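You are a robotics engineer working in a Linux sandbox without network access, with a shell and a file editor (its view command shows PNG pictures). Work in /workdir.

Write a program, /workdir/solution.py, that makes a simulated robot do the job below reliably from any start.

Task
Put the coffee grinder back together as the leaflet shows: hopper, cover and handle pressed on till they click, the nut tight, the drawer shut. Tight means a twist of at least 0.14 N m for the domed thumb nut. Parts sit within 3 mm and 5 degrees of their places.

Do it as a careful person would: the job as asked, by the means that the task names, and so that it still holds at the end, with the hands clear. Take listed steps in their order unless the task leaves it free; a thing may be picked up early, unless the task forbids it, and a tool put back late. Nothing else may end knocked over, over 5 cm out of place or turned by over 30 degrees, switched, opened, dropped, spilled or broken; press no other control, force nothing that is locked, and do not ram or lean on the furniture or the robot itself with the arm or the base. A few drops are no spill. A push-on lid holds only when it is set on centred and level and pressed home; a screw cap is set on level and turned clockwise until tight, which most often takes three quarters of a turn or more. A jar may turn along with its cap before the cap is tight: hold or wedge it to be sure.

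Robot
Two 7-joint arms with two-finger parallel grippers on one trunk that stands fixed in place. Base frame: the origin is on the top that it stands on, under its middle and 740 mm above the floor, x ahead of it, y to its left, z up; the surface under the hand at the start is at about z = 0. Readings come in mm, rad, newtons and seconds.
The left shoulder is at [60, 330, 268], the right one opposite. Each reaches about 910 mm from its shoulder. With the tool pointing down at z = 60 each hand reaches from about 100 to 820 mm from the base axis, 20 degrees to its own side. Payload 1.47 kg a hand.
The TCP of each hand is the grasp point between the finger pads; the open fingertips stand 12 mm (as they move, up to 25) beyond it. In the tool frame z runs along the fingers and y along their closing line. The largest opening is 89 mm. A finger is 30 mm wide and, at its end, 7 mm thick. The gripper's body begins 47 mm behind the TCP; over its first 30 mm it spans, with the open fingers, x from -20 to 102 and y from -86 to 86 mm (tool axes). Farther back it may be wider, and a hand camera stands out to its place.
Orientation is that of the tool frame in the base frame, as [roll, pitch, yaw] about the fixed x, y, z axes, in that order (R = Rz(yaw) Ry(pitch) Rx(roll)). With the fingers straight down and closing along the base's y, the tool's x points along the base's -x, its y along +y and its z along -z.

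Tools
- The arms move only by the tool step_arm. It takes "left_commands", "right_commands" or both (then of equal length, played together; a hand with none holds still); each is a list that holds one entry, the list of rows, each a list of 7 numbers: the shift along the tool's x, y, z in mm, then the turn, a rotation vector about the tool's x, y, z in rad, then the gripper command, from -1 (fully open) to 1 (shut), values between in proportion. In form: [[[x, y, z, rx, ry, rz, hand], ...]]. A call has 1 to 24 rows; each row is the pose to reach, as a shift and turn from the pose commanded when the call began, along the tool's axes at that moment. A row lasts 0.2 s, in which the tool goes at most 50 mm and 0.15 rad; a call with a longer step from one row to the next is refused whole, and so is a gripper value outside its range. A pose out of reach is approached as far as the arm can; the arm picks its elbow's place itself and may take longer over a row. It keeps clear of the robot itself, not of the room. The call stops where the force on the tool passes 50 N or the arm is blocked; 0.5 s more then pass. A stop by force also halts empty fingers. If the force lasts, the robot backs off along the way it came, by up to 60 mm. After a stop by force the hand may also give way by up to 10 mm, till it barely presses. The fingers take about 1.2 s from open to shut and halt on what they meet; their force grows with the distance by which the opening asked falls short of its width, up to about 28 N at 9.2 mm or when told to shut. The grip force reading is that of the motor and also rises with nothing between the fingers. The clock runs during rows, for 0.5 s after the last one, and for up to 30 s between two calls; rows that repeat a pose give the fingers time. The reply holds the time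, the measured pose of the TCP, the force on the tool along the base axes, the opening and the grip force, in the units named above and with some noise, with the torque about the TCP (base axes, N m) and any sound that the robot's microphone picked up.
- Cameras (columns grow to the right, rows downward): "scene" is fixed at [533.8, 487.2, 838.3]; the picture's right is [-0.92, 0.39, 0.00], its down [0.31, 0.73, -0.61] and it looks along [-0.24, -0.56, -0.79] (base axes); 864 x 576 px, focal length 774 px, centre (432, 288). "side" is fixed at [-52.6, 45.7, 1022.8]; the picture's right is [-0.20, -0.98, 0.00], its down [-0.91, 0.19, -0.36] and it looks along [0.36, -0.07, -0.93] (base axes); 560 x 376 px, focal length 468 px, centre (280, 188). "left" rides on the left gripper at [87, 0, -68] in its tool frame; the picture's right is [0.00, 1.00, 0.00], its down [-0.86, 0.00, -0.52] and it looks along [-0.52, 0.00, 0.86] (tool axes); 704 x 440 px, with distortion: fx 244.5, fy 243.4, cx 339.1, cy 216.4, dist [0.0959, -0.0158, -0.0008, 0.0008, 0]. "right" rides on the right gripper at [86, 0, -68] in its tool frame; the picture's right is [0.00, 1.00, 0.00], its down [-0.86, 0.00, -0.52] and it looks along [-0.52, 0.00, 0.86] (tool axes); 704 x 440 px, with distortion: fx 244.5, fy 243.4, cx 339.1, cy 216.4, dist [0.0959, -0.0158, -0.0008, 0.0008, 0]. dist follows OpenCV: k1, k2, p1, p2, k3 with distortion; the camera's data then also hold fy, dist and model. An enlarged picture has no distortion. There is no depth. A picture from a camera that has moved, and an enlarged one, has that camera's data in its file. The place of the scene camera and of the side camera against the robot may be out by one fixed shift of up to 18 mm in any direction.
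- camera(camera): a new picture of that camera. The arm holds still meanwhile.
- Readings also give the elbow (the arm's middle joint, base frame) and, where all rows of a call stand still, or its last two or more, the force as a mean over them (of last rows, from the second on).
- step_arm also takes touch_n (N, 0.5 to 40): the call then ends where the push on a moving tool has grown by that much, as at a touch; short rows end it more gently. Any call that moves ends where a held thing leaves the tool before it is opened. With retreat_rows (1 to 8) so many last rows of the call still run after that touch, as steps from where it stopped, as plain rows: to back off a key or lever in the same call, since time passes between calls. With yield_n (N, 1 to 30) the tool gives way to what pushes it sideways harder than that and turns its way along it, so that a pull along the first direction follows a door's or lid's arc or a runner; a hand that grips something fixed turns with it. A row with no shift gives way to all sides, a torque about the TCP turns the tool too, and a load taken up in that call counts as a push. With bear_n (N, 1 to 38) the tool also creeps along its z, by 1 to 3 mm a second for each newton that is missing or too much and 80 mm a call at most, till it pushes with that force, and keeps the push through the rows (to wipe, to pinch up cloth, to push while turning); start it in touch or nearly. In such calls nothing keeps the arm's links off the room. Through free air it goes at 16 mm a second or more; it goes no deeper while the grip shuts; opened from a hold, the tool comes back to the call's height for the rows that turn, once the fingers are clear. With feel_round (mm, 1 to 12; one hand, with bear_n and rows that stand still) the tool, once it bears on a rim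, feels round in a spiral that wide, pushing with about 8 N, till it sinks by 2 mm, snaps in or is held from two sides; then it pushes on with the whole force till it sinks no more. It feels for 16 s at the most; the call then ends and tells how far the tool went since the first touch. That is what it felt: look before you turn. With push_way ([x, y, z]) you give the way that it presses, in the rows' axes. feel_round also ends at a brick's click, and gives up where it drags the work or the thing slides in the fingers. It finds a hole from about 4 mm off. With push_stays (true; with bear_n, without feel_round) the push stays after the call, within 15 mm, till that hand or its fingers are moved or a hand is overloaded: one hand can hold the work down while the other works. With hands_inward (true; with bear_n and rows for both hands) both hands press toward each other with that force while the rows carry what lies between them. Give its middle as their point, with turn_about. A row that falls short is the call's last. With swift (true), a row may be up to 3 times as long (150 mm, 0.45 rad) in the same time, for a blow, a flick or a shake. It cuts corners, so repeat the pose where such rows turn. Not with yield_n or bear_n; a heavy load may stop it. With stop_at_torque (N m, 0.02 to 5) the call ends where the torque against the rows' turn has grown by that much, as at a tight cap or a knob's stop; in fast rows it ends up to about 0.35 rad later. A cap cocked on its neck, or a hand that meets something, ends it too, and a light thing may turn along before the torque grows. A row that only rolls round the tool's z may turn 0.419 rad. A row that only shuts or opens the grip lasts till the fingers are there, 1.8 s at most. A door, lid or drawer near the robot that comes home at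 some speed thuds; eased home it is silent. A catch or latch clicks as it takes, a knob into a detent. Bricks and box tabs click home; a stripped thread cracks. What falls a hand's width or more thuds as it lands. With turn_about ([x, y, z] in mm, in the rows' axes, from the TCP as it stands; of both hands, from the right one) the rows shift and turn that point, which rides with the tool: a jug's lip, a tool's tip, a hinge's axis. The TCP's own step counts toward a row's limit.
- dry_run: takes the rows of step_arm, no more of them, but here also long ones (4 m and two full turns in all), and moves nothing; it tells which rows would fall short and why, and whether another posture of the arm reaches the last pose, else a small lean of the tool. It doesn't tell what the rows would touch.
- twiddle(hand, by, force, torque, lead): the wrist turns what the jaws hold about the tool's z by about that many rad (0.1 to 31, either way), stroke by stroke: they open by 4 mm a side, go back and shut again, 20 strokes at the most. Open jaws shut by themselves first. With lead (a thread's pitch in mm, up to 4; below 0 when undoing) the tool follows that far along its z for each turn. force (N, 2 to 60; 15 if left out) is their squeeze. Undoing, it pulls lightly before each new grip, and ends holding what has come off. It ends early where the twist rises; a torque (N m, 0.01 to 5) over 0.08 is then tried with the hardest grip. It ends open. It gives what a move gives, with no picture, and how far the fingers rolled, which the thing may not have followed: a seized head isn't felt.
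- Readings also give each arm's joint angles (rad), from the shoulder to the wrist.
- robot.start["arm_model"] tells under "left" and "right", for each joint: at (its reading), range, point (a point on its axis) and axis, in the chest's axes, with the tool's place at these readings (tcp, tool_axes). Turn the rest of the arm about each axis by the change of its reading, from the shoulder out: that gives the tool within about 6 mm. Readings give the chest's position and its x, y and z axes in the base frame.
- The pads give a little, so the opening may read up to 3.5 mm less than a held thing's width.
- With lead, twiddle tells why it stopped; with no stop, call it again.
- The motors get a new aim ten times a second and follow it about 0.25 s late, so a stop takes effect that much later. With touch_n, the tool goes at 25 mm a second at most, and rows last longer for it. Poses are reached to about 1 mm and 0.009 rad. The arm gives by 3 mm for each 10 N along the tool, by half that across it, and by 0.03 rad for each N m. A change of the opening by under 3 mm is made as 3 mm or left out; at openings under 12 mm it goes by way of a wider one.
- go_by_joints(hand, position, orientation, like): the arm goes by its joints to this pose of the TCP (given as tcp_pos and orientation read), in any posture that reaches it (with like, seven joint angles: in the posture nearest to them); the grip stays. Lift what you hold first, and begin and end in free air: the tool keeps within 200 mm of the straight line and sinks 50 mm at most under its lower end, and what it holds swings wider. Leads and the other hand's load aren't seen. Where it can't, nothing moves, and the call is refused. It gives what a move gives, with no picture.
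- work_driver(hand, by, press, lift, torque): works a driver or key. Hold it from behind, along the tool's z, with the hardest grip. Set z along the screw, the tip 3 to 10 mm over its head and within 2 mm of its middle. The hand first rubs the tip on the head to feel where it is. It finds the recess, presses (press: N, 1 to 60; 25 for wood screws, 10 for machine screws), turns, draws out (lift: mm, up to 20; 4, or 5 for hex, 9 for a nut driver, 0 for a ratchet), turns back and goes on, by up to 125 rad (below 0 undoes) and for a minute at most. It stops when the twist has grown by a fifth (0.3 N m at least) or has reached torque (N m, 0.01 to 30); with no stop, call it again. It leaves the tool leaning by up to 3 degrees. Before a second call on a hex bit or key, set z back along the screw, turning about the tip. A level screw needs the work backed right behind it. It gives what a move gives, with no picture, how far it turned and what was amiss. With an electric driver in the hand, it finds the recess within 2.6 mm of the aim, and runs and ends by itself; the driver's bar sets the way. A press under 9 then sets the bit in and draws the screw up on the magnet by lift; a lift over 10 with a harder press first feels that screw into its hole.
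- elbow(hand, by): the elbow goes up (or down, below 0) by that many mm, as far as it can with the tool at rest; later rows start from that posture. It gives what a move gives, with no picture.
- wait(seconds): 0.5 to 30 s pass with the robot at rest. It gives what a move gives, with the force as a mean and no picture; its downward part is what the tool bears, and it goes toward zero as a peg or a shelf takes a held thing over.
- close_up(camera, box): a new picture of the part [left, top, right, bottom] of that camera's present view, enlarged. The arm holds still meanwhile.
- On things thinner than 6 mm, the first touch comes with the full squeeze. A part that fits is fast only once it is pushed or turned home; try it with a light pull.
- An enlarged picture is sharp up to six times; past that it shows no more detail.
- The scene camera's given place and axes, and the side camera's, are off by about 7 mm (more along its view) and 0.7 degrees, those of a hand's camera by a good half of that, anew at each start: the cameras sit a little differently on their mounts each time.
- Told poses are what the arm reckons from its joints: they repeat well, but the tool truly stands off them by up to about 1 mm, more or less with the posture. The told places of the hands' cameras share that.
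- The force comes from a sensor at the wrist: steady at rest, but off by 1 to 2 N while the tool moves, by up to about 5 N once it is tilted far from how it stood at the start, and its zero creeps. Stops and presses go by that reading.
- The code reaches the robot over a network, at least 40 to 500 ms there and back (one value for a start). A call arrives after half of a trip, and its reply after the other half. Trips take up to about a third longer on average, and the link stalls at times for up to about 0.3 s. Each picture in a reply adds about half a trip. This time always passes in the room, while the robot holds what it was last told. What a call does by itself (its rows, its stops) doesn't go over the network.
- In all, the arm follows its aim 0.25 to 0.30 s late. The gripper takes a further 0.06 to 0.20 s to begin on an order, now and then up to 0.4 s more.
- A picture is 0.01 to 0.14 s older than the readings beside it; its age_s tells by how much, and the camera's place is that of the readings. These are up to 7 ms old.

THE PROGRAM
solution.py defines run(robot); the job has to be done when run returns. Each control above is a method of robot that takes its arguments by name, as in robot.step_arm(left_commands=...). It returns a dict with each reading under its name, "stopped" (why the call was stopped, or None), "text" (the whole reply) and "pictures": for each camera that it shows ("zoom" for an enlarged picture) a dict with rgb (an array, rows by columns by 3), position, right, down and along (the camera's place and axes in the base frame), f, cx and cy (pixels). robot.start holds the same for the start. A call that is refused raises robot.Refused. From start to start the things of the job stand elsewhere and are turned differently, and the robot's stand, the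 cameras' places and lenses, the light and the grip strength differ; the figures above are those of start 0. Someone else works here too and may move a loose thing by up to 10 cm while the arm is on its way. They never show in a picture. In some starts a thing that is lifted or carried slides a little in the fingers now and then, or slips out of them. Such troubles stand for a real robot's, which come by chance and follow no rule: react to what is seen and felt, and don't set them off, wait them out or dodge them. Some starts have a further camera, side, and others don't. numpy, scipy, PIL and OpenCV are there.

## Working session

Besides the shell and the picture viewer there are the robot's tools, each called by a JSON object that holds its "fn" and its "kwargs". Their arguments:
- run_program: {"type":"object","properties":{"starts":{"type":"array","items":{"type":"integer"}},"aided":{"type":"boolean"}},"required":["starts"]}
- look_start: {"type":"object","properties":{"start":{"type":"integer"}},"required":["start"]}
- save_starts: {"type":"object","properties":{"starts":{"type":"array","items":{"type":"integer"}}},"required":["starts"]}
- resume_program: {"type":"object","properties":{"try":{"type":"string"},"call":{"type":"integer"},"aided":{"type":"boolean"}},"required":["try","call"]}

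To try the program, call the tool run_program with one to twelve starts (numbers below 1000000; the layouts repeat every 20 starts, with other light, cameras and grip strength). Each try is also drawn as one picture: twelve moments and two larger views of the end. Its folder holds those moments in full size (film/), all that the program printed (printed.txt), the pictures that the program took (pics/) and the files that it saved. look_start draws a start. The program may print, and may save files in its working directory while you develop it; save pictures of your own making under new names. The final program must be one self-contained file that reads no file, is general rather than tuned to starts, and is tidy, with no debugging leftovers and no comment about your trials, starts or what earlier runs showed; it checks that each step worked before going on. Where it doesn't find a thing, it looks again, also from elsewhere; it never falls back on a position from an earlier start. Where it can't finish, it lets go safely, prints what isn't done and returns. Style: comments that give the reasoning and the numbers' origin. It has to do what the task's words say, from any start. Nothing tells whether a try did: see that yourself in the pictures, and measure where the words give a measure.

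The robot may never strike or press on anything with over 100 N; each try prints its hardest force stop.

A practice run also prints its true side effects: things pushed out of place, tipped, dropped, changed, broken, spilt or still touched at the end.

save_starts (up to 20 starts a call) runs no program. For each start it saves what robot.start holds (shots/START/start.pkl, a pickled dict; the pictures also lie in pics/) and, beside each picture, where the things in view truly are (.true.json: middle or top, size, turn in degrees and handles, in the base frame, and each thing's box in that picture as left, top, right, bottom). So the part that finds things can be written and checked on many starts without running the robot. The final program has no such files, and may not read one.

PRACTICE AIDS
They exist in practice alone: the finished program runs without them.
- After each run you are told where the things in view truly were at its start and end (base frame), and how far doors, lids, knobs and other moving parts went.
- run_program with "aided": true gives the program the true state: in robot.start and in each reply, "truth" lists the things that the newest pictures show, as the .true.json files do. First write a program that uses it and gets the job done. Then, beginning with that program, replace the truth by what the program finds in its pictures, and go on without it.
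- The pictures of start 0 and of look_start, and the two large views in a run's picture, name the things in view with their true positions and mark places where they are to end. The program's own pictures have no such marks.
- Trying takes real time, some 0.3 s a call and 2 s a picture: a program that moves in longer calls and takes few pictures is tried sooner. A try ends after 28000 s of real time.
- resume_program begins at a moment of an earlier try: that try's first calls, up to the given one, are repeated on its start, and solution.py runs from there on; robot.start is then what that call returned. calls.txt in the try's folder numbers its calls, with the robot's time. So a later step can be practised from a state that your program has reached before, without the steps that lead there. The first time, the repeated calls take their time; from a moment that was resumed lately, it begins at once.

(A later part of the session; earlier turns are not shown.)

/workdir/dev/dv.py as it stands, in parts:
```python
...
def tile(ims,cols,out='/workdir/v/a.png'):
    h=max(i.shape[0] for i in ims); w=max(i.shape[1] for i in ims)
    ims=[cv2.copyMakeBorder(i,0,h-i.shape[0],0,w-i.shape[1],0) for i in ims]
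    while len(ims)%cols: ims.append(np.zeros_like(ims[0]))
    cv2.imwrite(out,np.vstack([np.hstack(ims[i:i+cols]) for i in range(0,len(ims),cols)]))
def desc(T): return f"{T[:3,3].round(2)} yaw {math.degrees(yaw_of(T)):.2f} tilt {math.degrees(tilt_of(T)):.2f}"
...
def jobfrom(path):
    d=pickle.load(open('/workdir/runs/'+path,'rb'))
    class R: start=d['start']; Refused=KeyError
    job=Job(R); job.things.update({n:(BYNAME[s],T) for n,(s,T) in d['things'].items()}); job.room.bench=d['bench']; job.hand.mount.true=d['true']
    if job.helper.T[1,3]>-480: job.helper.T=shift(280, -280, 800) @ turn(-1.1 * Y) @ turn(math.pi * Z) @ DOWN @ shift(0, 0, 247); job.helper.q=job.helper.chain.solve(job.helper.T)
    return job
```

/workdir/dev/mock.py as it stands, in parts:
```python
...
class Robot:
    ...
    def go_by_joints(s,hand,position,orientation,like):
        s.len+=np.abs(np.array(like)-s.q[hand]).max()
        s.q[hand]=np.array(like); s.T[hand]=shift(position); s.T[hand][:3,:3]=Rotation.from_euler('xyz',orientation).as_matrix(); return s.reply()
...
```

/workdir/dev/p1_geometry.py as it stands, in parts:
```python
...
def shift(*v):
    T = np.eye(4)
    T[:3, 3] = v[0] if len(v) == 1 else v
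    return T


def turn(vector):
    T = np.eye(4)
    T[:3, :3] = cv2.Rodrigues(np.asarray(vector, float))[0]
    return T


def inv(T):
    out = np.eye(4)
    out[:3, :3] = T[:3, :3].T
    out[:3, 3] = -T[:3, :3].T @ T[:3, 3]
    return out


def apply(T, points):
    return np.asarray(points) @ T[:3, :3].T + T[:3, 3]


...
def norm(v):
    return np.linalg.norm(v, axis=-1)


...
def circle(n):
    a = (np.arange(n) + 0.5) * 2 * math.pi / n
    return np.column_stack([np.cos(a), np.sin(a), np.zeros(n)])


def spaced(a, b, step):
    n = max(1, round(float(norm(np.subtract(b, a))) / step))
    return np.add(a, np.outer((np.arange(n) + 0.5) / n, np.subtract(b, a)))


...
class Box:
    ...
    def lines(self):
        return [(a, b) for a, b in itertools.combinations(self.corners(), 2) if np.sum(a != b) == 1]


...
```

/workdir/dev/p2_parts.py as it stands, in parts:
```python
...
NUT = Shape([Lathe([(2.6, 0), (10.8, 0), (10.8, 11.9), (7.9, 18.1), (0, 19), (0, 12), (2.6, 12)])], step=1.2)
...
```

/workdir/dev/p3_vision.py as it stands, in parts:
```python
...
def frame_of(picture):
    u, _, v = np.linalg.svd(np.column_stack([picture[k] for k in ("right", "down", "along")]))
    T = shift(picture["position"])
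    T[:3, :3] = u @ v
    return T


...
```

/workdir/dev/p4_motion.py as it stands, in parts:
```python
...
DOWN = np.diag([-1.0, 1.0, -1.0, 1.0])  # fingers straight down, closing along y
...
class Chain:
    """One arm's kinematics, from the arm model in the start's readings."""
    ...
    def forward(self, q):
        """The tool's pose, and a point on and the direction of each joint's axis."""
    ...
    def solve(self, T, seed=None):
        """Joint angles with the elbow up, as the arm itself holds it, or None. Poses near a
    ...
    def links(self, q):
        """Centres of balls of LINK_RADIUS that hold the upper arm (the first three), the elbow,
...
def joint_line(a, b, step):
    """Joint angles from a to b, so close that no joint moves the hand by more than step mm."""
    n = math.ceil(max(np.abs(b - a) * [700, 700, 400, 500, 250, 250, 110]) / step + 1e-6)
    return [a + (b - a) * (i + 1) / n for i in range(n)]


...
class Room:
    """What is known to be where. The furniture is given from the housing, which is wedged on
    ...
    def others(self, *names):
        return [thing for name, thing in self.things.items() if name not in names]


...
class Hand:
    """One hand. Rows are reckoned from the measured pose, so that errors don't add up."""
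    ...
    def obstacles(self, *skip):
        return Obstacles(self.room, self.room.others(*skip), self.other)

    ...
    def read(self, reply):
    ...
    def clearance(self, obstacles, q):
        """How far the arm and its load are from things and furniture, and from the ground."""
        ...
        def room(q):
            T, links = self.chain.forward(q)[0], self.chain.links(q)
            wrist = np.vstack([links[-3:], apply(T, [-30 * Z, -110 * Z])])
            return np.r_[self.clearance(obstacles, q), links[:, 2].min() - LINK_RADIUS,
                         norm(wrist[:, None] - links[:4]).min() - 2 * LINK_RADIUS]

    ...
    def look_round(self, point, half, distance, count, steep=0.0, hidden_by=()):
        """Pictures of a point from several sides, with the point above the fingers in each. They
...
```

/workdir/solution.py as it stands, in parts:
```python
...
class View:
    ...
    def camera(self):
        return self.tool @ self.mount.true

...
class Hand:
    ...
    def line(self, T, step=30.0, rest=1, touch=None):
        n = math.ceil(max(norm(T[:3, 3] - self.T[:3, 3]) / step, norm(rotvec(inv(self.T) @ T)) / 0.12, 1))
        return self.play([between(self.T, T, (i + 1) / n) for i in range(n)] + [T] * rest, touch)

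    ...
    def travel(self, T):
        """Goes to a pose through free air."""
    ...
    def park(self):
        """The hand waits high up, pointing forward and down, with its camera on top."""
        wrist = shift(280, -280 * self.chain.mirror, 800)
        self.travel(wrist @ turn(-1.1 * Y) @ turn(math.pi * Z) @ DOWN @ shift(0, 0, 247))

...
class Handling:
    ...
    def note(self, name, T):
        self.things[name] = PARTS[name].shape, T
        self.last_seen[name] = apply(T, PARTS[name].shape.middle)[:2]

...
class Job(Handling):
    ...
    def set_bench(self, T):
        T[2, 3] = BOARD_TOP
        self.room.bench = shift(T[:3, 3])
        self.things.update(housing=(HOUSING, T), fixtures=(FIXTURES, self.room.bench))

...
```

```bash
cd /workdir; cat dev/p3_vision.py; cat dev/dv.py; tail -14 runs/042_start47/calls.txt | cut -c1-400
```

```text
# ============================================================================
# Pictures, and fitting a shape's edges to them
# ============================================================================

def frame_of(picture):
    u, _, v = np.linalg.svd(np.column_stack([picture[k] for k in ("right", "down", "along")]))
    T = shift(picture["position"])
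    T[:3, :3] = u @ v
    return T


class Mount:
    """Where the hand camera sits in the tool frame: as told, and as it truly does."""

    def __init__(self, told):
        self.told, self.true = told, told


def clearness(gx, gy, nx, ny):
    """How clearly (0 to 1) colour gradients show an edge with this normal, and their size along it.
    A gradient of 0.025 a pixel, about that of the bench's wood grain, counts half."""
    across = norm(gx * nx + gy * ny)
    return np.maximum(across - 1.5 * norm(gy * nx - gx * ny), 0) / (across + 0.025), across


class View:
    """An enlarged picture of the hand camera (these have no distortion), aimed at a point."""

    def __init__(self, picture, mount, gap, aim):
        self.rgb, self.mount = picture["rgb"], mount
        self.focal = np.array([picture["f"], picture.get("fy", picture["f"])])
        self.centre = np.array([picture["cx"], picture["cy"]]) - 0.5
        self.size = np.array(self.rgb.shape[1::-1])
        self.tool = frame_of(picture) @ inv(mount.told)
        self.fingers = [Box(*zip(b.lo - 2, b.hi + 2)) for b in fingers(gap) + PALM[:1]]
        self.slopes = {}
        self.scale = self.pixels_per_mm(aim)

    @property
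    def camera(self):
        return self.tool @ self.mount.true

    def project(self, P, camera=None):
        P = apply(inv(self.camera if camera is None else camera), P)
        return P[..., :2] / np.maximum(P[..., 2:], 1) * self.focal + self.centre

    def shows(self, P, others=()):
        """Which points are in the picture and not behind the fingers or other (shape, pose)s."""
        u = self.project(P)
        seen = np.all((u > 2) & (u < self.size - 3), 1)
        eye = self.camera[:3, 3]
        for solid, T in [(box, self.tool) for box in self.fingers] + list(others):
            seen[seen] = ~solid.hides(apply(inv(T), P[seen]), apply(inv(T), eye))
        return seen

    def pixels_per_mm(self, point):
        C = self.camera
        return self.focal[0] / max((point - C[:3, 3]) @ C[:3, 2], 20)

    def slope(self, level):
        """Colour gradients, halved in size level times. Logarithms make them independent of the
        light; colour counts double against brightness, so that shadows count for less."""
        if level not in self.slopes:
            image = np.log(self.rgb.astype(np.float32) + 20)
            grey = image.mean(2, keepdims=True)
            image = grey + 2 * (image - grey)
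            for _ in range(level):
                image = cv2.pyrDown(image)
            image = cv2.GaussianBlur(image, (0, 0), 0.8 if level else 1.1)
            self.slopes[level] = [cv2.Sobel(image, -1, *d, scale=1 / 8) for d in ((1, 0), (0, 1))]
        return self.slopes[level]

    def edge_strength(self, u, normal, offsets, level):
        """How clearly (0 to 1) an edge runs across each normal, at each offset along it."""
        at = ((u[:, None] + normal[:, None] * offsets[:, None]) / 2 ** level).astype(np.float32)
        gx, gy = (cv2.remap(g, at, None, cv2.INTER_LINEAR) for g in self.slope(level))
        return clearness(gx, gy, normal[:, 0, None, None], normal[:, 1, None, None])


class Contour:
    """A shape's visible edge points in some views, with the edges that the pictures show
    within reach (mm) on either side of them."""

    SAMPLES = 41

    def __init__(self, shape, T, views, reach, others):
        self.reach = reach
        self.offsets = np.linspace(-reach, reach, self.SAMPLES)
        self.pivot = apply(T, shape.middle)
        tables = []
        for i, view in enumerate(views):
            C = view.camera
            P, tangent = shape.edges(apply(inv(T), C[:3, 3]))
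            P, tangent = apply(T, P), tangent @ T[:3, :3].T
            seen = view.shows(P, others)
            P, tangent = P[seen], tangent[seen]
            if len(P) < 5:
                continue
            u = view.project(P)
            along = view.project(P + 0.1 * tangent) - u
            normal = along[:, ::-1] * [1, -1] / norm(along)[:, None]
            scale = view.pixels_per_mm(self.pivot)
            # How far (mm) each point moves along its normal as it moves along the base's axes,
            # as the part turns about its middle, and as the camera shifts and turns on its mount.
            way = np.column_stack([((view.project(P + 0.1 * a) - u) * normal).sum(1)
                                   for a in (X, Y, Z)]) / (0.1 * scale)
            moves = np.hstack([way, np.cross(P - self.pivot, way),
                               -way @ C[:3, :3], -np.cross(P - C[:3, 3], way) @ C[:3, :3]])
            level = int(np.clip(math.log2(scale * max(reach / 16, 0.22)) + 0.5, 0, 3))
            # The arm stands off its reading by up to 1 mm, so each of several views may shift a little.
            slack = np.zeros((len(P), 2 * len(views)))
            slack[:, 2 * i:2 * i + 2] = normal * 0.5 * (len(views) > 1)
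            # Neighbouring points share their errors: a view counts like 30 independent ones.
            tables.append((moves, slack, np.full(len(P), 30 / len(P)),
                           *view.edge_strength(u, normal, self.offsets * scale, level)))
        self.count = sum(len(t[0]) for t in tables)
        if self.count:
            self.moves, self.slack, self.share, self.strength, self.slope = map(np.concatenate, zip(*tables))

    def peaks(self):
        """The offset and clearness of each sample that is the crest of an edge."""
        a, b, c = self.slope[:, :-2], self.slope[:, 1:-1], self.slope[:, 2:]
        crest = (b > a) & (b >= c)
        between_samples = np.where(crest, (a - c) / np.minimum(2 * (a - 2 * b + c), -1e-9), 0)
        step = self.offsets[1] - self.offsets[0]
        return self.offsets[1:-1] + between_samples * step, self.strength[:, 1:-1] * crest

    def sweep(self, freedom, rng):
        """The best of many random moves, drawn ever closer round the best so far. The columns of
        freedom are the likely moves, one standard deviation each."""
        pick = slice(None, None, self.count // 350 + 1)
        step = self.offsets[1] - self.offsets[0]
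        moves = (self.moves[pick] @ freedom / step).astype(np.float32)
        table = self.strength[pick] - self.strength[pick].mean(1, keepdims=True)
        table[:, [0, -1]] = 0
        rows = np.arange(len(table)) * self.SAMPLES
        best = np.zeros((1, freedom.shape[1]))
        for spread, blur in ((1.0, 2.0), (0.45, 1.3), (0.2, 0.8), (0.08, 0.5)):
            smooth = cv2.GaussianBlur(table, (13, 1), blur).ravel()
            tries = best[rng.integers(len(best), size=2500)]
            tries = np.vstack([best, tries + spread * rng.standard_normal(tries.shape)])
            at = np.clip(tries.astype(np.float32) @ moves.T + self.SAMPLES / 2, 0, self.SAMPLES - 1)
            merit = smooth[at.astype(int) + rows].mean(1) - 0.002 * (tries ** 2).sum(1)
            best = tries[np.argsort(-merit)[:25]]
        return freedom @ best[0]

    def settle(self, freedom):
        """Least squares on the nearest crests, with an ever narrower reach. Gives the move and its
        support: the mean clearness of the edges on the contour, less that of those beside it."""
        offsets, clear = self.peaks()
        A = np.hstack([self.moves @ freedom, self.slack])
        x = np.zeros(A.shape[1])

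        def near(width, beside=0.0):
            return clear * np.exp(-0.5 * (((offsets - (A @ x)[:, None]) / self.reach - beside) / width) ** 2)

        for width in (0.3, 0.25, 0.2, 0.15, 0.12, 0.1, 0.1):
            weight = near(width)
            total = weight.sum(1)
            aim = (weight * offsets).sum(1) / (total + 1e-9)
            w = self.share * total / (total + 0.15)
            x = np.linalg.solve(A.T @ (A * w[:, None]) + 0.1 * np.eye(len(x)), A.T @ (w * aim))
        on, *off = (near(0.11, beside).max(1).mean() for beside in (0, -0.6, -0.4, 0.4, 0.6))
        return freedom @ x[:freedom.shape[1]], on - np.mean(off)


def freedom_of(shifts=(), turns=(), mount=(0, 0)):
    """Columns of likely moves: shifts and turns of the part (base frame), and of the camera."""
    columns = [np.r_[v, np.zeros(9)] for v in shifts] + [np.r_[0, 0, 0, v, np.zeros(6)] for v in turns]
    columns += [np.eye(12)[6 + i] * mount[i // 3] for i in range(6) if mount[i // 3]]
    return np.array(columns).T


class Match:
    """A fitted pose. Its support is about 0 for a chance fit. Its evidence also grows with the length
    of edge that is explained, which tells a part from itself turned over."""

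    def __init__(self, pose, support=0.0, count=0):
        self.pose, self.support, self.evidence = pose, support, count * (support - 0.1)


def fit(shape, T, views, freedom, reach, others=(), finest=3.0):
    """Moves the pose T (and the camera's mount, if it is free) till the shape's edges lie on
    those of the pictures, looking for them first within reach and at last within finest mm."""
    rng = np.random.default_rng(0)
    first = reach
    while True:
        contour = Contour(shape, T, views, reach, others)
        if contour.count < 20:
            return Match(T)
        if reach > finest:
            move = contour.sweep(freedom * reach / first, rng)
        else:
            move, support = contour.settle(freedom)
        T = shift(move[:3]) @ about(contour.pivot, move[3:6]) @ T
        views[0].mount.true = views[0].mount.true @ shift(move[6:9]) @ turn(move[9:])
        if reach <= finest:
            return Match(T, support, contour.count)
        reach = max(reach / 2.2, finest)
"""dev helpers"""
import pickle,sys,time,glob,json,os
for _f in sorted(glob.glob('/workdir/dev/p[1-7]*.py')): exec(open(_f).read())
np.set_printoptions(suppress=True,precision=2,linewidth=200)
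BYNAME={n:p.shape for n,p in PARTS.items()}; BYNAME.update(fixtures=FIXTURES,housing=HOUSING,runway=Job.RUNWAY)
def draw(view,items,w=600,gamma=0.75,rad=7):
    im=np.ascontiguousarray(view.rgb[:,:,::-1]); im=(255*(im/255.)**gamma).astype(np.uint8)
    k=w/im.shape[1]; im=cv2.resize(im,None,fx=k,fy=k,interpolation=cv2.INTER_AREA if k<1 else cv2.INTER_CUBIC)
    for n,(shape,T) in enumerate(items):
        P,_=shape.edges(apply(inv(T),view.camera[:3,3])); P=apply(T,P); P=P[view.shows(P,items[:n]+items[n+1:])]
        for u in (view.project(P)+0.5)*k-0.5: cv2.circle(im,(int(u[0]*8),int(u[1]*8)),rad,[(0,255,0),(255,0,255),(255,255,0)][n%3],-1,cv2.LINE_AA,3)
    return im
def tile(ims,cols,out='/workdir/v/a.png'):
    h=max(i.shape[0] for i in ims); w=max(i.shape[1] for i in ims)
    ims=[cv2.copyMakeBorder(i,0,h-i.shape[0],0,w-i.shape[1],0) for i in ims]
    while len(ims)%cols: ims.append(np.zeros_like(ims[0]))
    cv2.imwrite(out,np.vstack([np.hstack(ims[i:i+cols]) for i in range(0,len(ims),cols)]))
def desc(T): return f"{T[:3,3].round(2)} yaw {math.degrees(yaw_of(T)):.2f} tilt {math.degrees(tilt_of(T)):.2f}"
def unpack(d,m):
    v=View.__new__(View); v.rgb=d['rgb'] if 'rgb' in d else cv2.imdecode(d['jpg'],1); v.mount=m; v.focal=d['focal']; v.centre=d['centre']; v.size=np.array(v.rgb.shape[1::-1]); v.tool=d['tool']; v.slopes={}; v.scale=d.get('scale',1.5)
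    v.fingers=[Box(*zip(b.lo-2,b.hi+2)) for b in fingers(min(d['gap'],89))+PALM[:1]]; return v
def show(path):
    f=glob.glob('/workdir/runs/'+path+'*.pkl')[0]
    d=pickle.load(open(f,'rb')); m=Mount(d['views'][0]['told']); m.true=d['views'][0]['true']
    d['views']=[unpack(v,m) for v in d['views']]
    o=d['others']; d['others']=[(BYNAME[n],T) for n,T in (o.items() if isinstance(o,dict) else o)]
    return d
def jobfrom(path):
    d=pickle.load(open('/workdir/runs/'+path,'rb'))
    class R: start=d['start']; Refused=KeyError
    job=Job(R); job.things.update({n:(BYNAME[s],T) for n,(s,T) in d['things'].items()}); job.room.bench=d['bench']; job.hand.mount.true=d['true']
    if job.helper.T[1,3]>-480: job.helper.T=shift(280, -280, 800) @ turn(-1.1 * Y) @ turn(math.pi * Z) @ DOWN @ shift(0, 0, 247); job.helper.q=job.helper.chain.solve(job.helper.T)
    return job
919 1603.4 s go_by_joints
920 1603.5 s close_up
921 1605.9 s go_by_joints
922 1606.1 s close_up
923 1608.1 s go_by_joints
924 1608.2 s close_up
925 1610.9 s go_by_joints
926 1612.6 s go_by_joints
927 1612.7 s close_up
928 1615.2 s go_by_joints
929 1616.7 s step_arm
930 1618.4 s step_arm
931 1619.6 s go_by_joints
932 1619.8 s camera
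```

View /workdir/runs/042_start47/film.png

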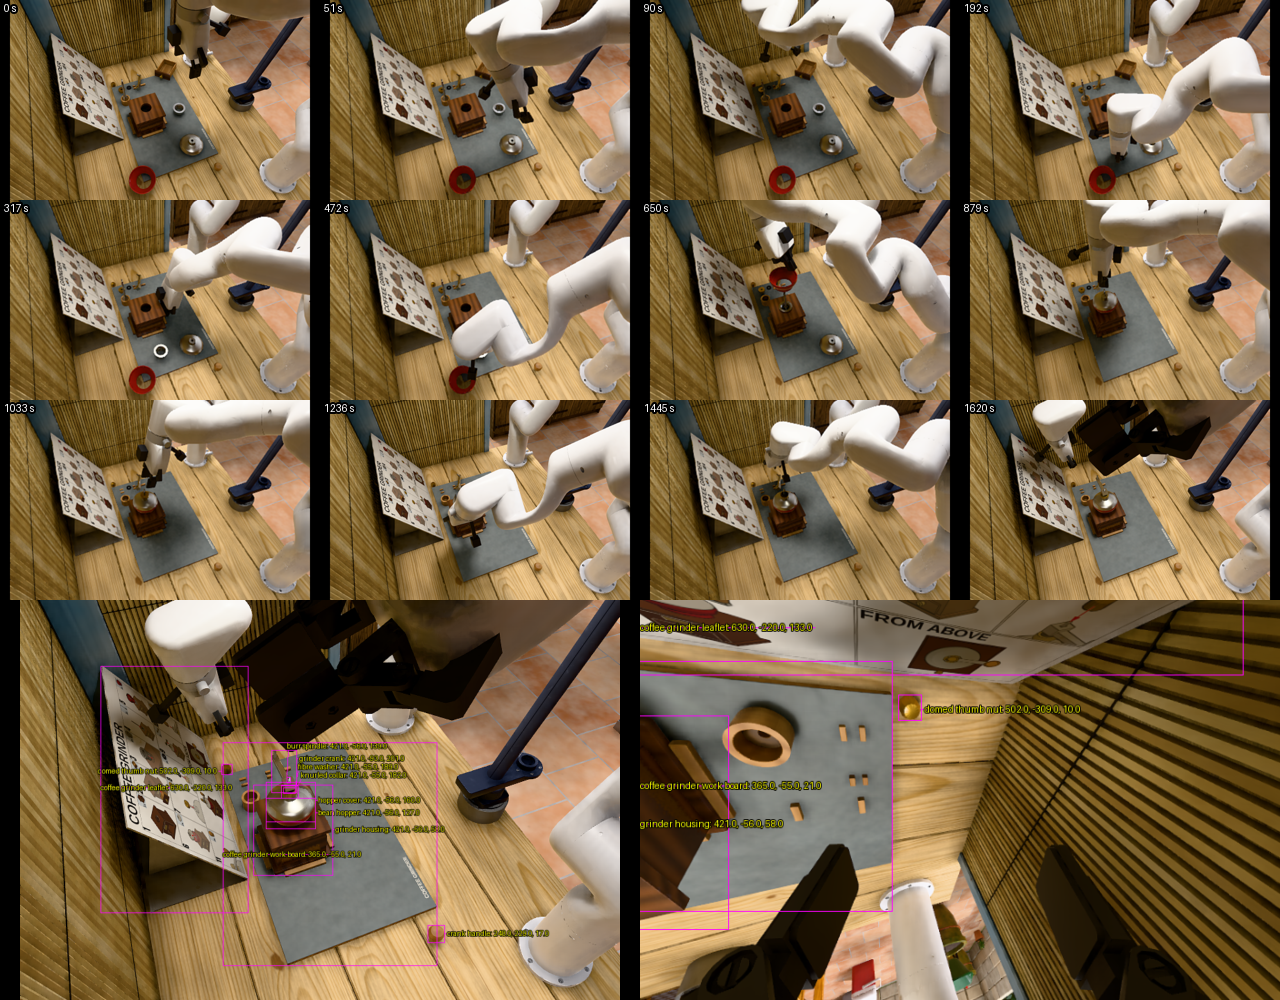

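```bash
cd /workdir; ls runs/042_start47 | grep -v "^show\|^survey" ; ls runs/042_start47/film; ls runs/042_start47/pics | tail -12; for f in $(ls runs/042_start47/pics/*.json | grep -v true | tail -4); do echo $f; cat $f | tr -d ' \n' | cut -c1-500; echo; done; ls runs/042_start47/film/*json 2>/dev/null | tail -3
```

```text
calls.txt
ck_0.pkl
ck_1.pkl
ck_2.pkl
ck_3.pkl
ck_4.pkl
ck_5.pkl
ck_6.pkl
ck_7.pkl
ck_8.pkl
film
film.png
pics
printed.txt
solution.py
00_0s.png
01_51s.png
02_90s.png
03_192s.png
04_317s.png
05_472s.png
06_650s.png
07_879s.png
08_1033s.png
09_1236s.png
10_1445s.png
11_1620s.png
972_zoom.json
972_zoom.png
977_zoom.json
977_zoom.png
979_zoom.json
979_zoom.png
981_zoom.json
981_zoom.png
984_zoom.json
984_zoom.png
989_scene.json
989_scene.png
runs/042_start47/pics/979_zoom.json
{"position":[343.6,80.7,239.4],"right":[0.8659,0.5002,0.0001],"down":[0.3509,-0.6077,0.7125],"along":[0.3564,-0.6169,-0.7017],"f":593.0,"cx":353.7,"cy":268.3,"age_s":0.019}

runs/042_start47/pics/981_zoom.json
{"position":[500.6,80.3,238.8],"right":[0.8662,-0.4997,-0.0009],"down":[-0.3494,-0.6069,0.7139],"along":[-0.3573,-0.6181,-0.7002],"f":592.8,"cx":353.7,"cy":266.0,"age_s":0.026}

runs/042_start47/pics/984_zoom.json
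{"position":[561.0,-208.7,150.6],"right":[0.865,-0.5018,-0.0005],"down":[-0.2535,-0.4378,0.8627],"along":[-0.433,-0.746,-0.5058],"f":969.6,"cx":356.3,"cy":566.9,"age_s":0.023}

runs/042_start47/pics/989_scene.json
{"position":[562.9,457.5,828.4],"right":[-0.9301,0.3673,0.0],"down":[0.291,0.7369,-0.6102],"along":[-0.2241,-0.5676,-0.7922],"f":665.2,"cx":432.0,"cy":288.0,"age_s":0.078}
```

```bash
cd /workdir; cat > dev/t24.py <<'E'
exec(open('/workdir/dev/dv.py').read())
job=jobfrom('042_start47/ck_8.pkl'); h=job.helper
pic=json.load(open('runs/042_start47/pics/984_zoom.json'))
T=frame_of(pic)@inv(h.mount.told); print(desc(T)); q=h.chain.solve(T); print(q)
print(h.chain.links(q)); print(h.chain.forward(q)[1]); print(job.room.bench[:3,3])
for f in ('972','977','979','981'):
    pic=json.load(open(f'runs/042_start47/pics/{f}_zoom.json'))
    T=frame_of(pic)@inv(h.mount.told); q=h.chain.solve(T); print(desc(T),q)
E
python3 dev/t24.py; python3 -c "
import cv2
a=cv2.imread('runs/042_start47/film/11_1620s.png'); print(a.shape); cv2.imwrite('v/a.png',cv2.resize(a,None,fx=1.3,fy=1.3))"
```

```text
[ 506.64 -303.22  131.03] yaw 59.94 tilt 151.51
[ 0.1   0.3   0.15  1.95 -0.41  1.28 -0.6 ]
[[  90.73 -326.92  365.82]
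 [ 112.58 -324.82  435.69]
 [ 134.43 -322.71  505.56]
 [ 190.18 -284.58  533.14]
 [ 202.01 -333.11  530.9 ]
 [ 215.15 -303.75  522.38]
 [ 253.25 -293.58  503.11]
 [ 291.36 -283.4   483.84]
 [ 329.46 -273.22  464.57]
 [ 367.57 -263.04  445.3 ]
 [ 405.67 -252.87  426.03]
 [ 443.77 -242.69  406.76]
 [ 481.88 -232.51  387.49]
 [ 500.93 -227.42  377.85]
 [ 565.71 -201.38  347.95]
 [ 554.11 -221.39  305.32]]
[[  60.13 -329.88  268.  ]
 [  60.13 -329.88  268.  ]
 [ 147.54 -321.44  547.48]
 [ 196.1  -308.84  532.02]
 [ 500.93 -227.42  377.85]
 [ 500.93 -227.42  377.85]
 [ 542.51 -241.41  262.69]]
[421.15 -54.9   10.  ]
[477.49 -56.64 192.54] yaw -0.03 tilt 165.45 [0.39 0.3  0.15 1.74 0.09 1.32 0.51]
[365.78 -54.7  193.04] yaw -179.95 tilt 165.74 [ 0.65 -0.27  0.15  2.49 -0.2   0.76 -2.21]
[394.44  -6.48 193.73] yaw 120.05 tilt 165.69 [ 0.73  0.08  0.15  2.04 -0.27  1.12 -1.08]
[450.45  -7.39 193.34] yaw 60.07 tilt 165.57 [ 0.6   0.35  0.15  1.67 -0.13  1.37 -0.26]
(400, 640, 3)
```

View /workdir/v/a.png

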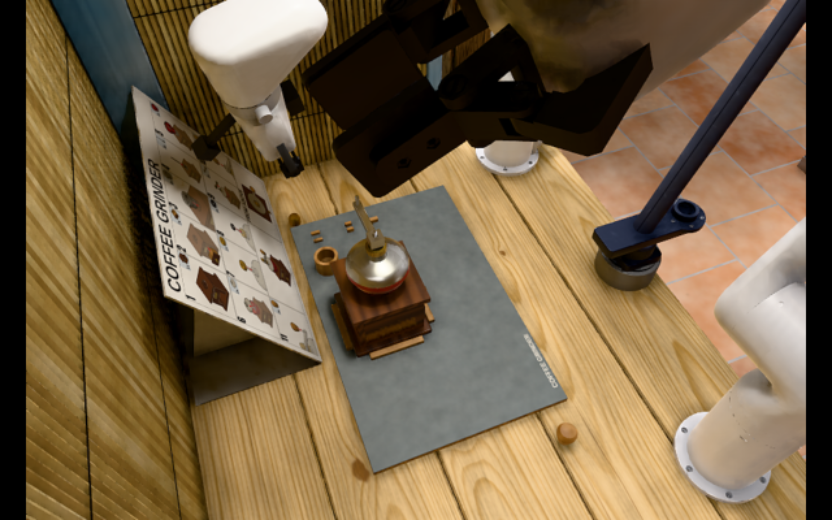

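```bash
cd /workdir; cat > dev/t24.py <<'E'
exec(open('/workdir/dev/dv.py').read())
job=jobfrom('042_start47/ck_8.pkl'); h=job.helper; l=job.hand
l.T=shift(280, 280, 800) @ turn(-1.1 * Y) @ turn(math.pi * Z) @ DOWN @ shift(0, 0, 247); l.q=l.chain.solve(l.T); print('left park',desc(l.T))
pic=json.load(open('runs/042_start47/pics/981_zoom.json'))
h.T=frame_of(pic)@inv(h.mount.told); h.q=h.chain.solve(h.T)
def sw(s,q):
    ob=s.obstacles()
    print('leg to',q,desc(s.chain.forward(q)[0]))
    for v in joint_line(s.q,q,60): 
        L=s.chain.links(v); print('    ',v,s.clearance(ob,v),'ymin',L[L[:,1].argmin()],'ymin fore',L[3:][L[3:,1].argmin()])
    s.q=q; s.T=s.chain.forward(q)[0]
Hand.swing_to=sw; Hand.look=lambda s,p,h: print('LOOK') or 1
T=shift(502.5,-308.6,0); sh=NUT
h.look_round(apply(T,sh.middle),sh.radius+22,165+sh.radius,3,0.5,job.room.others('nut'))
E
python3 dev/t24.py
```

```text
left park [500.13 280.   687.96] yaw -0.00 tilt 116.97
leg to [ 0.61  0.32  0.15  1.39 -0.12  1.68 -0.29] [450.37  -7.34 303.29] yaw 60.09 tilt 165.59
     [ 0.6   0.34  0.15  1.58 -0.12  1.48 -0.27] [ 30.   204.51] ymin [  88.   -310.7   364.79] ymin fore [ 192.58 -259.19  526.3 ]
     [ 0.61  0.33  0.15  1.48 -0.12  1.58 -0.28] [ 30.  241.3] ymin [  87.19 -311.11  365.1 ] ymin fore [ 190.34 -260.04  527.66]
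     [ 0.61  0.32  0.15  1.39 -0.12  1.68 -0.29] [ 30.  278.1] ymin [  86.38 -311.52  365.4 ] ymin fore [ 188.11 -260.91  529.01]
leg to [ 0.1   0.31  0.15  1.95 -0.42  1.28 -0.6 ] [ 505.63 -304.01  128.24] yaw 60.00 tilt 151.35
     [ 0.54  0.32  0.15  1.47 -0.16  1.62 -0.33] [ 30.   250.15] ymin [  87.52 -313.57  365.45] ymin fore [ 192.47 -270.71  529.24]
     [ 0.46  0.31  0.15  1.55 -0.2   1.56 -0.38] [ 30.   222.84] ymin [  88.51 -315.7   365.5 ] ymin fore [ 196.08 -280.78  529.47]
     [ 0.39  0.31  0.15  1.63 -0.25  1.51 -0.42] [ 30.   196.36] ymin [  89.33 -317.88  365.55] ymin fore [ 198.93 -291.06  529.7 ]
     [ 0.32  0.31  0.15  1.71 -0.29  1.45 -0.47] [ 30.   170.82] ymin [  89.98 -320.11  365.6 ] ymin fore [ 201.01 -301.49  529.93]
     [ 0.24  0.31  0.15  1.79 -0.33  1.39 -0.51] [ 30.   146.32] ymin [  90.47 -322.36  365.65] ymin fore [ 202.31 -312.02  530.16]
     [ 0.17  0.31  0.15  1.87 -0.37  1.33 -0.55] [ 30.   122.93] ymin [  90.78 -324.64  365.7 ] ymin fore [ 202.82 -322.58  530.38]
     [ 0.1   0.31  0.15  1.95 -0.42  1.28 -0.6 ] [ 30.  100.7] ymin [ 202.55 -333.13  530.61] ymin fore [ 202.55 -333.13  530.61]
LOOK
leg to [ 0.1   0.24  0.15  1.9  -0.39  1.39 -0.65] [ 505.62 -304.02  178.23] yaw 60.00 tilt 151.35
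     [ 0.1   0.24  0.15  1.9  -0.39  1.39 -0.65] [ 30.   150.69] ymin [ 184.57 -334.06  539.58] ymin fore [ 184.57 -334.06  539.58]
leg to [ 0.02  0.09  0.15  2.28 -0.02  0.77  1.75] [ 502.   -256.59  116.3 ] yaw -90.00 tilt 180.00
     [ 0.08  0.21  0.15  1.97 -0.32  1.27 -0.17] [ 30.   125.32] ymin [ 176.31 -336.9   543.16] ymin fore [ 176.31 -336.9   543.16]
     [ 0.07  0.18  0.15  2.05 -0.24  1.14  0.31] [ 27.43 109.46] ymin [ 167.88 -339.47  546.49] ymin fore [ 167.88 -339.47  546.49]
     [ 0.05  0.15  0.15  2.13 -0.17  1.02  0.79] [ 25.14 102.35] ymin [ 159.3  -341.76  549.57] ymin fore [ 159.3  -341.76  549.57]
     [ 0.03  0.12  0.15  2.21 -0.09  0.89  1.27] [23.55 98.38] ymin [ 150.6  -343.75  552.4 ] ymin fore [ 150.6  -343.75  552.4 ]
     [ 0.02  0.09  0.15  2.28 -0.02  0.77  1.75] [23.13 94.5 ] ymin [ 141.77 -345.45  554.97] ymin fore [ 141.77 -345.45  554.97]
LOOK
leg to [-0.05 -0.02  0.15  2.54 -0.34  0.43 -2.22] [ 488.45 -299.99   99.54] yaw 150.00 tilt 165.67
     [ 0.01  0.08  0.15  2.32 -0.06  0.73  1.25] [23.29 90.68] ymin [ 137.75 -346.16  556.04] ymin fore [ 137.75 -346.16  556.04]
     [-0.    0.06  0.15  2.35 -0.1   0.69  0.76] [23.7  87.72] ymin [ 133.71 -346.81  557.06] ymin fore [ 133.71 -346.81  557.06]
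     [-0.01  0.05  0.15  2.38 -0.14  0.64  0.26] [24.36 82.63] ymin [ 129.65 -347.39  558.03] ymin fore [ 129.65 -347.39  558.03]
     [-0.02  0.03  0.15  2.41 -0.18  0.6  -0.24] [25.26 77.91] ymin [ 125.58 -347.9   558.95] ymin fore [ 125.58 -347.9   558.95]
     [-0.03  0.02  0.15  2.45 -0.22  0.56 -0.73] [26.4  74.56] ymin [ 121.49 -348.34  559.81] ymin fore [ 121.49 -348.34  559.81]
     [-0.04  0.01  0.15  2.48 -0.26  0.52 -1.23] [27.78 71.54] ymin [ 117.38 -348.72  560.62] ymin fore [ 117.38 -348.72  560.62]
     [-0.04 -0.01  0.15  2.51 -0.3   0.48 -1.72] [29.37 74.47] ymin [ 113.27 -349.03  561.37] ymin fore [ 113.27 -349.03  561.37]
     [-0.05 -0.02  0.15  2.54 -0.34  0.43 -2.22] [30.  74.4] ymin [ 109.14 -349.27  562.08] ymin fore [ 109.14 -349.27  562.08]
LOOK
```

```bash
cd /workdir; cat > dev/x1.py <<'E'
np.set_printoptions(suppress=True,precision=2,linewidth=200)
def run(robot):
    job=Job(robot); job.set_bench(shift(420,-55,10)); h=job.helper; l=job.hand
    job.note('spindle',job.room.bench@shift(55,-125,0))
    h.line(shift(280,-280,560)@DOWN,40); h.park()
    # left camera looks at the post
    l.travel(shift(330,60,560)@turn(-math.pi/2*Z)@turn(-0.85*Y)@turn(math.pi*Z)@DOWN@turn(math.pi*Z)@turn(math.pi*Z))
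    robot.camera(camera='left')
    for q in ([0.61,0.32,0.15,1.39,-0.12,1.68,-0.29],[0.1,0.24,0.15,1.9,-0.39,1.39,-0.65],[0.02,0.09,0.15,2.28,-0.02,0.77,1.75]):
        q=np.array(q)
        if q[0]>0.5: q=np.array([0.25,0.2,0.15,1.6,-0.2,1.5,-0.3]); h.travel(h.chain.forward(q)[0])
        else:
            T=h.chain.forward(q)[0]
            r=robot.go_by_joints(hand='right',position=T[:3,3].tolist(),orientation=Rotation.from_matrix(T[:3,:3]).as_euler('xyz').tolist(),like=q.tolist()); h.read(r); print(r['text'])
        print(q,h.q,h.chain.links(h.q)[3:5],h.chain.forward(h.q)[1][3])
        robot.camera(camera='left')
    if 'side' in robot.start['pictures']: robot.camera(camera='side')
E
cat dev/p[1-7]*.py dev/x1.py > solution.py
```

```text
(no output)
```

{"fn": "run_program", "kwargs": {"starts": [47], "aided": true}}

```text
start 47: the program ran to its end; ended at 18 s after 14 calls; force stops 0; side effects: none; picture: runs/043_start47/film.png
truly, at the start (base frame, mm): grounds drawer middle [243.0, -288.0, 29.0], turned 134.0 degrees; burr ring middle [279.0, -48.0, 26.0], turned 119.0 degrees; burr spindle middle [475.0, -180.0, 86.0], turned -90.0 degrees; knurled collar middle [475.0, -250.0, 20.0], turned -90.0 degrees; fibre washer middle [439.0, -258.0, 12.0], turned -91.0 degrees; grinder crank middle [389.0, -271.0, 24.0], turned -112.0 degrees; bean hopper middle [516.0, 180.0, 27.0], turned -87.0 degrees; hopper cover middle [297.0, 112.0, 29.0], turned 81.0 degrees; domed thumb nut middle [502.0, -309.0, 10.0], turned -59.0 degrees; crank handle middle [248.0, 229.0, 17.0], turned -38.0 degrees; blue hand towel middle [208.0, -487.0, 585.0], its own corners [[335.0, -486.0, 433.0], [98.0, -479.0, 444.0], [73.0, -490.0, 456.0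], [343.0, -497.0, 461.0]], 6% lying open; grinder housing middle [420.0, -55.0, 58.0], turned -90.0 degrees; coffee grinder work board middle [365.0, -55.0, 21.0], turned -90.0 degrees; coffee grinder leaflet middle [630.0, -220.0, 133.0], turned -90.0 degrees
truly, at the end (base frame, mm): grounds drawer middle [243.0, -288.0, 29.0], turned 134.0 degrees; burr ring middle [279.0, -48.0, 26.0], turned 119.0 degrees; burr spindle middle [475.0, -180.0, 86.0], turned -90.0 degrees; knurled collar middle [475.0, -250.0, 20.0], turned -90.0 degrees; fibre washer middle [439.0, -258.0, 12.0], turned -91.0 degrees; grinder crank middle [389.0, -271.0, 24.0], turned -112.0 degrees; bean hopper middle [516.0, 180.0, 27.0], turned -87.0 degrees; hopper cover middle [297.0, 112.0, 29.0], turned 81.0 degrees; domed thumb nut middle [502.0, -309.0, 10.0], turned -59.0 degrees; crank handle middle [248.0, 229.0, 17.0], turned -38.0 degrees; coffee grinder leaflet middle [630.0, -220.0, 133.0], turned -90.0 degrees; grinder housing middle [420.0, -55.0, 58.0], turned -90.0 degrees; coffee grinder work board middle [365.0, -55.0, 21.0], turned -90.0 degrees; alembic leaflet middle [634.0, -185.0, -222.0], turned -90.0 degrees
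[ 0.25  0.2   0.15  1.6  -0.2   1.5  -0.3 ] [ 0.21  0.2   0.2   1.6  -0.21  1.5  -0.29] [[ 155.58 -273.87  545.51]
 [ 175.14 -319.84  543.55]] [ 165.36 -296.86  544.53]
time: 15.4
left_tcp_pos: [329.7, 59.9, 560.0]
left_orientation: [3.14, -0.85, -1.567]
left_ft_force: [0.0, -0.4, 0.1]
left_torque: [0.06, 0.01, 0.01]
left_finger_gap: 88.7
left_grip_force: 0.2
left_joint angles: [0.079, -0.545, 0.133, 1.862, 0.895, 1.581, -1.244]
left_elbow: [-47.9, 331.9, 546.0]
right_tcp_pos: [504.4, -305.6, 175.3]
right_orientation: [-3.133, 0.506, 1.054]
right_ft_force: [-0.7, 0.4, -0.5]
right_torque: [-0.09, -0.07, 0.08]
right_finger_gap: 88.7
right_grip_force: 0.1
right_joint angles: [0.113, 0.244, 0.136, 1.897, -0.389, 1.393, -0.656]
right_elbow: [180.1, -309.0, 540.1]
chest position: [-0.0, 0.1, 268.0]
chest axes: [[1.0, -0.0001, 0.0], [0.0001, 1.0, 0.0], [0.0, 0.0, 1.0]]
[ 0.1   0.24  0.15  1.9  -0.39  1.39 -0.65] [ 0.11  0.24  0.14  1.9  -0.39  1.39 -0.66] [[ 173.76 -284.81  540.61]
 [ 185.89 -333.29  538.98]] [ 179.83 -309.05  539.8 ]
time: 17.8
left_tcp_pos: [329.7, 60.1, 560.0]
left_orientation: [3.14, -0.85, -1.567]
left_ft_force: [0.1, -0.2, 0.2]
left_torque: [0.05, 0.02, -0.01]
left_finger_gap: 88.7
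left_grip_force: 0.0
left_joint angles: [0.079, -0.545, 0.133, 1.862, 0.895, 1.581, -1.244]
left_elbow: [-47.9, 331.9, 546.0]
right_tcp_pos: [500.9, -276.7, 144.6]
right_orientation: [2.904, 0.199, 0.063]
right_ft_force: [-0.2, -0.2, 0.0]
right_torque: [0.03, -0.03, 0.0]
right_finger_gap: 88.7
right_grip_force: 0.0
right_joint angles: [0.145, 0.187, 0.077, 2.04, -0.237, 1.161, 0.258]
right_elbow: [164.2, -311.1, 545.9]
the right forearm leant on something, up to 17 N
chest position: [-0.0, 0.1, 268.0]
chest axes: [[1.0, 0.0, 0.0], [0.0, 1.0, -0.0002], [0.0, 0.0002, 1.0]]
stops so far: 1
stopped (right hand): the arm was blocked (forearm on something outside); the commanded pose is now the measured one
[ 0.02  0.09  0.15  2.28 -0.02  0.77  1.75] [ 0.14  0.19  0.08  2.04 -0.24  1.16  0.26] [[ 158.87 -286.11  546.56]
 [ 169.83 -334.89  545.85]] [ 164.35 -310.5   546.2 ]
```

```bash
cd /workdir; ls runs/043_start47/pics; python3 -c "
import cv2,glob,numpy as np
f=sorted(glob.glob('runs/043_start47/pics/*_left.png'))
a=[cv2.imread(x) for x in f[-4:]]
cv2.imwrite('v/a.png',np.vstack([np.hstack(a[:2]),np.hstack(a[2:])]))"
```

```text
000_left.json
000_left.png
000_right.json
000_right.png
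000_scene.json
000_scene.png
000_side.json
000_side.png
007_left.json
007_left.png
011_left.json
011_left.png
013_left.json
013_left.png
015_left.json
015_left.png
017_side.json
017_side.png
```

View /workdir/v/a.png

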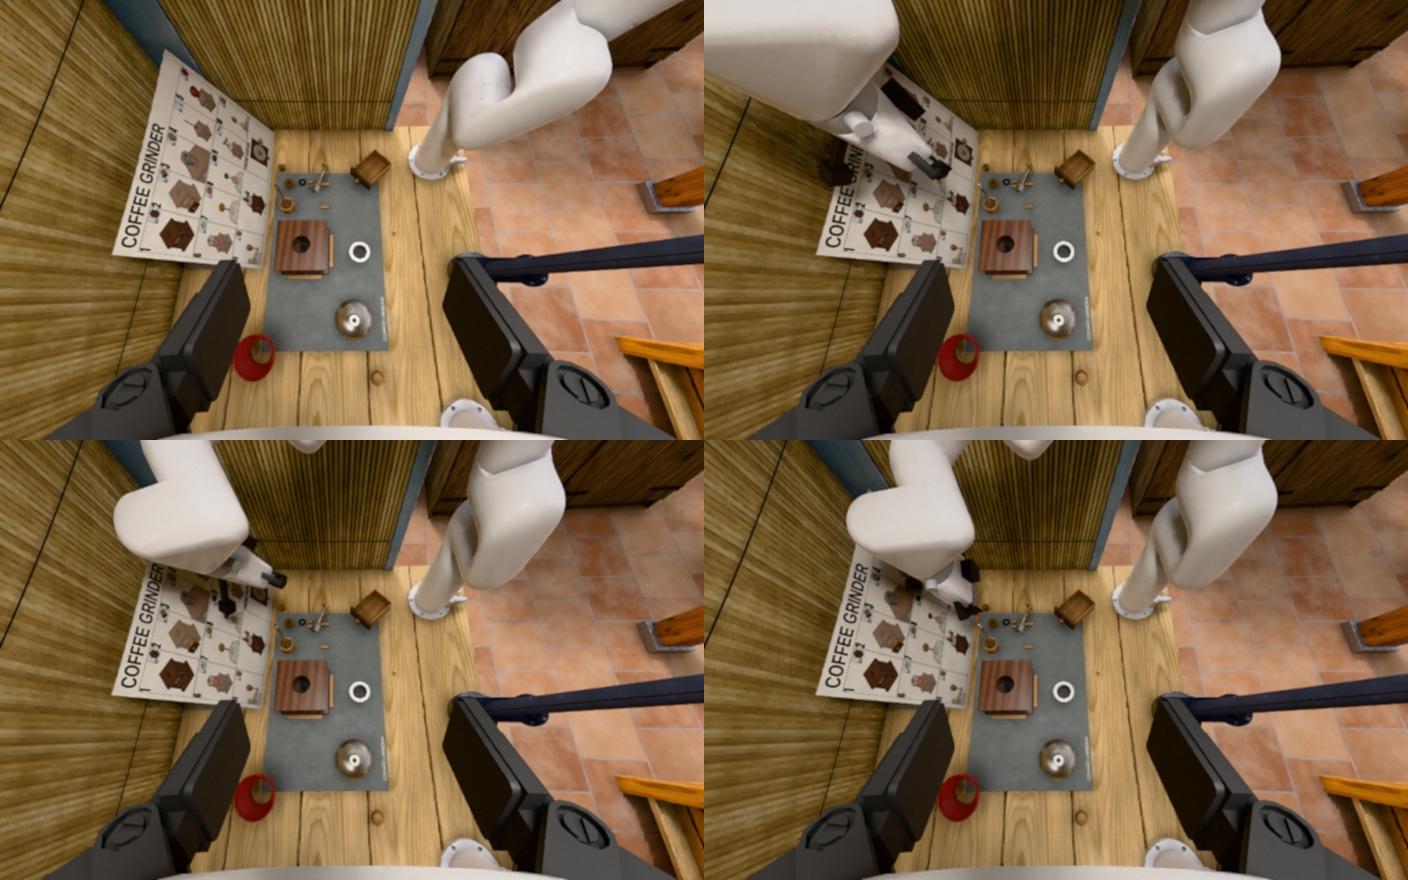

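```bash
cd /workdir; cat > dev/t25.py <<'E'
exec(open('/workdir/dev/dv.py').read())
start=pickle.load(open('shots/7/start.pkl','rb')); ch=Chain(start,'right')
def proj(pic,P):
    C=frame_of(pic); p=apply(inv(C),P); p=p[p[:,2]>30]; p=p[norm(p[:,:2]/p[:,2:])<1.7]
    if not len(p): return []
    K=np.array([[pic['f'],0,pic['cx']],[0,pic.get('fy',pic['f']),pic['cy']],[0,0,1]])
    return cv2.projectPoints(p,np.zeros(3),np.zeros(3),K,np.array(pic.get('dist',[0]*5),float))[0][:,0]
ims=[]
q=np.array([0.145, 0.187, 0.077, 2.04, -0.237, 1.161, 0.258])
for f,k in(('015_left',2),('017_side',2.4)):
    pic=json.load(open(f'runs/043_start47/pics/{f}.json')); im=cv2.resize(cv2.imread(f'runs/043_start47/pics/{f}.png'),None,fx=k,fy=k,interpolation=cv2.INTER_CUBIC)
    b=Room.FURNITURE[0]; P=np.vstack([spaced(a,c,10) for a,c in b.lines()])+[420,-55,10]
    for u in proj(pic,P): cv2.circle(im,tuple((u*k).astype(int)),1,(0,0,255),-1)
    for u in proj(pic,ch.links(q)): cv2.circle(im,tuple((u*k).astype(int)),3,(0,255,0),-1)
    ims.append(im[:560])
tile(ims,1)
E
python3 dev/t25.py
```

```text
(no output)
```

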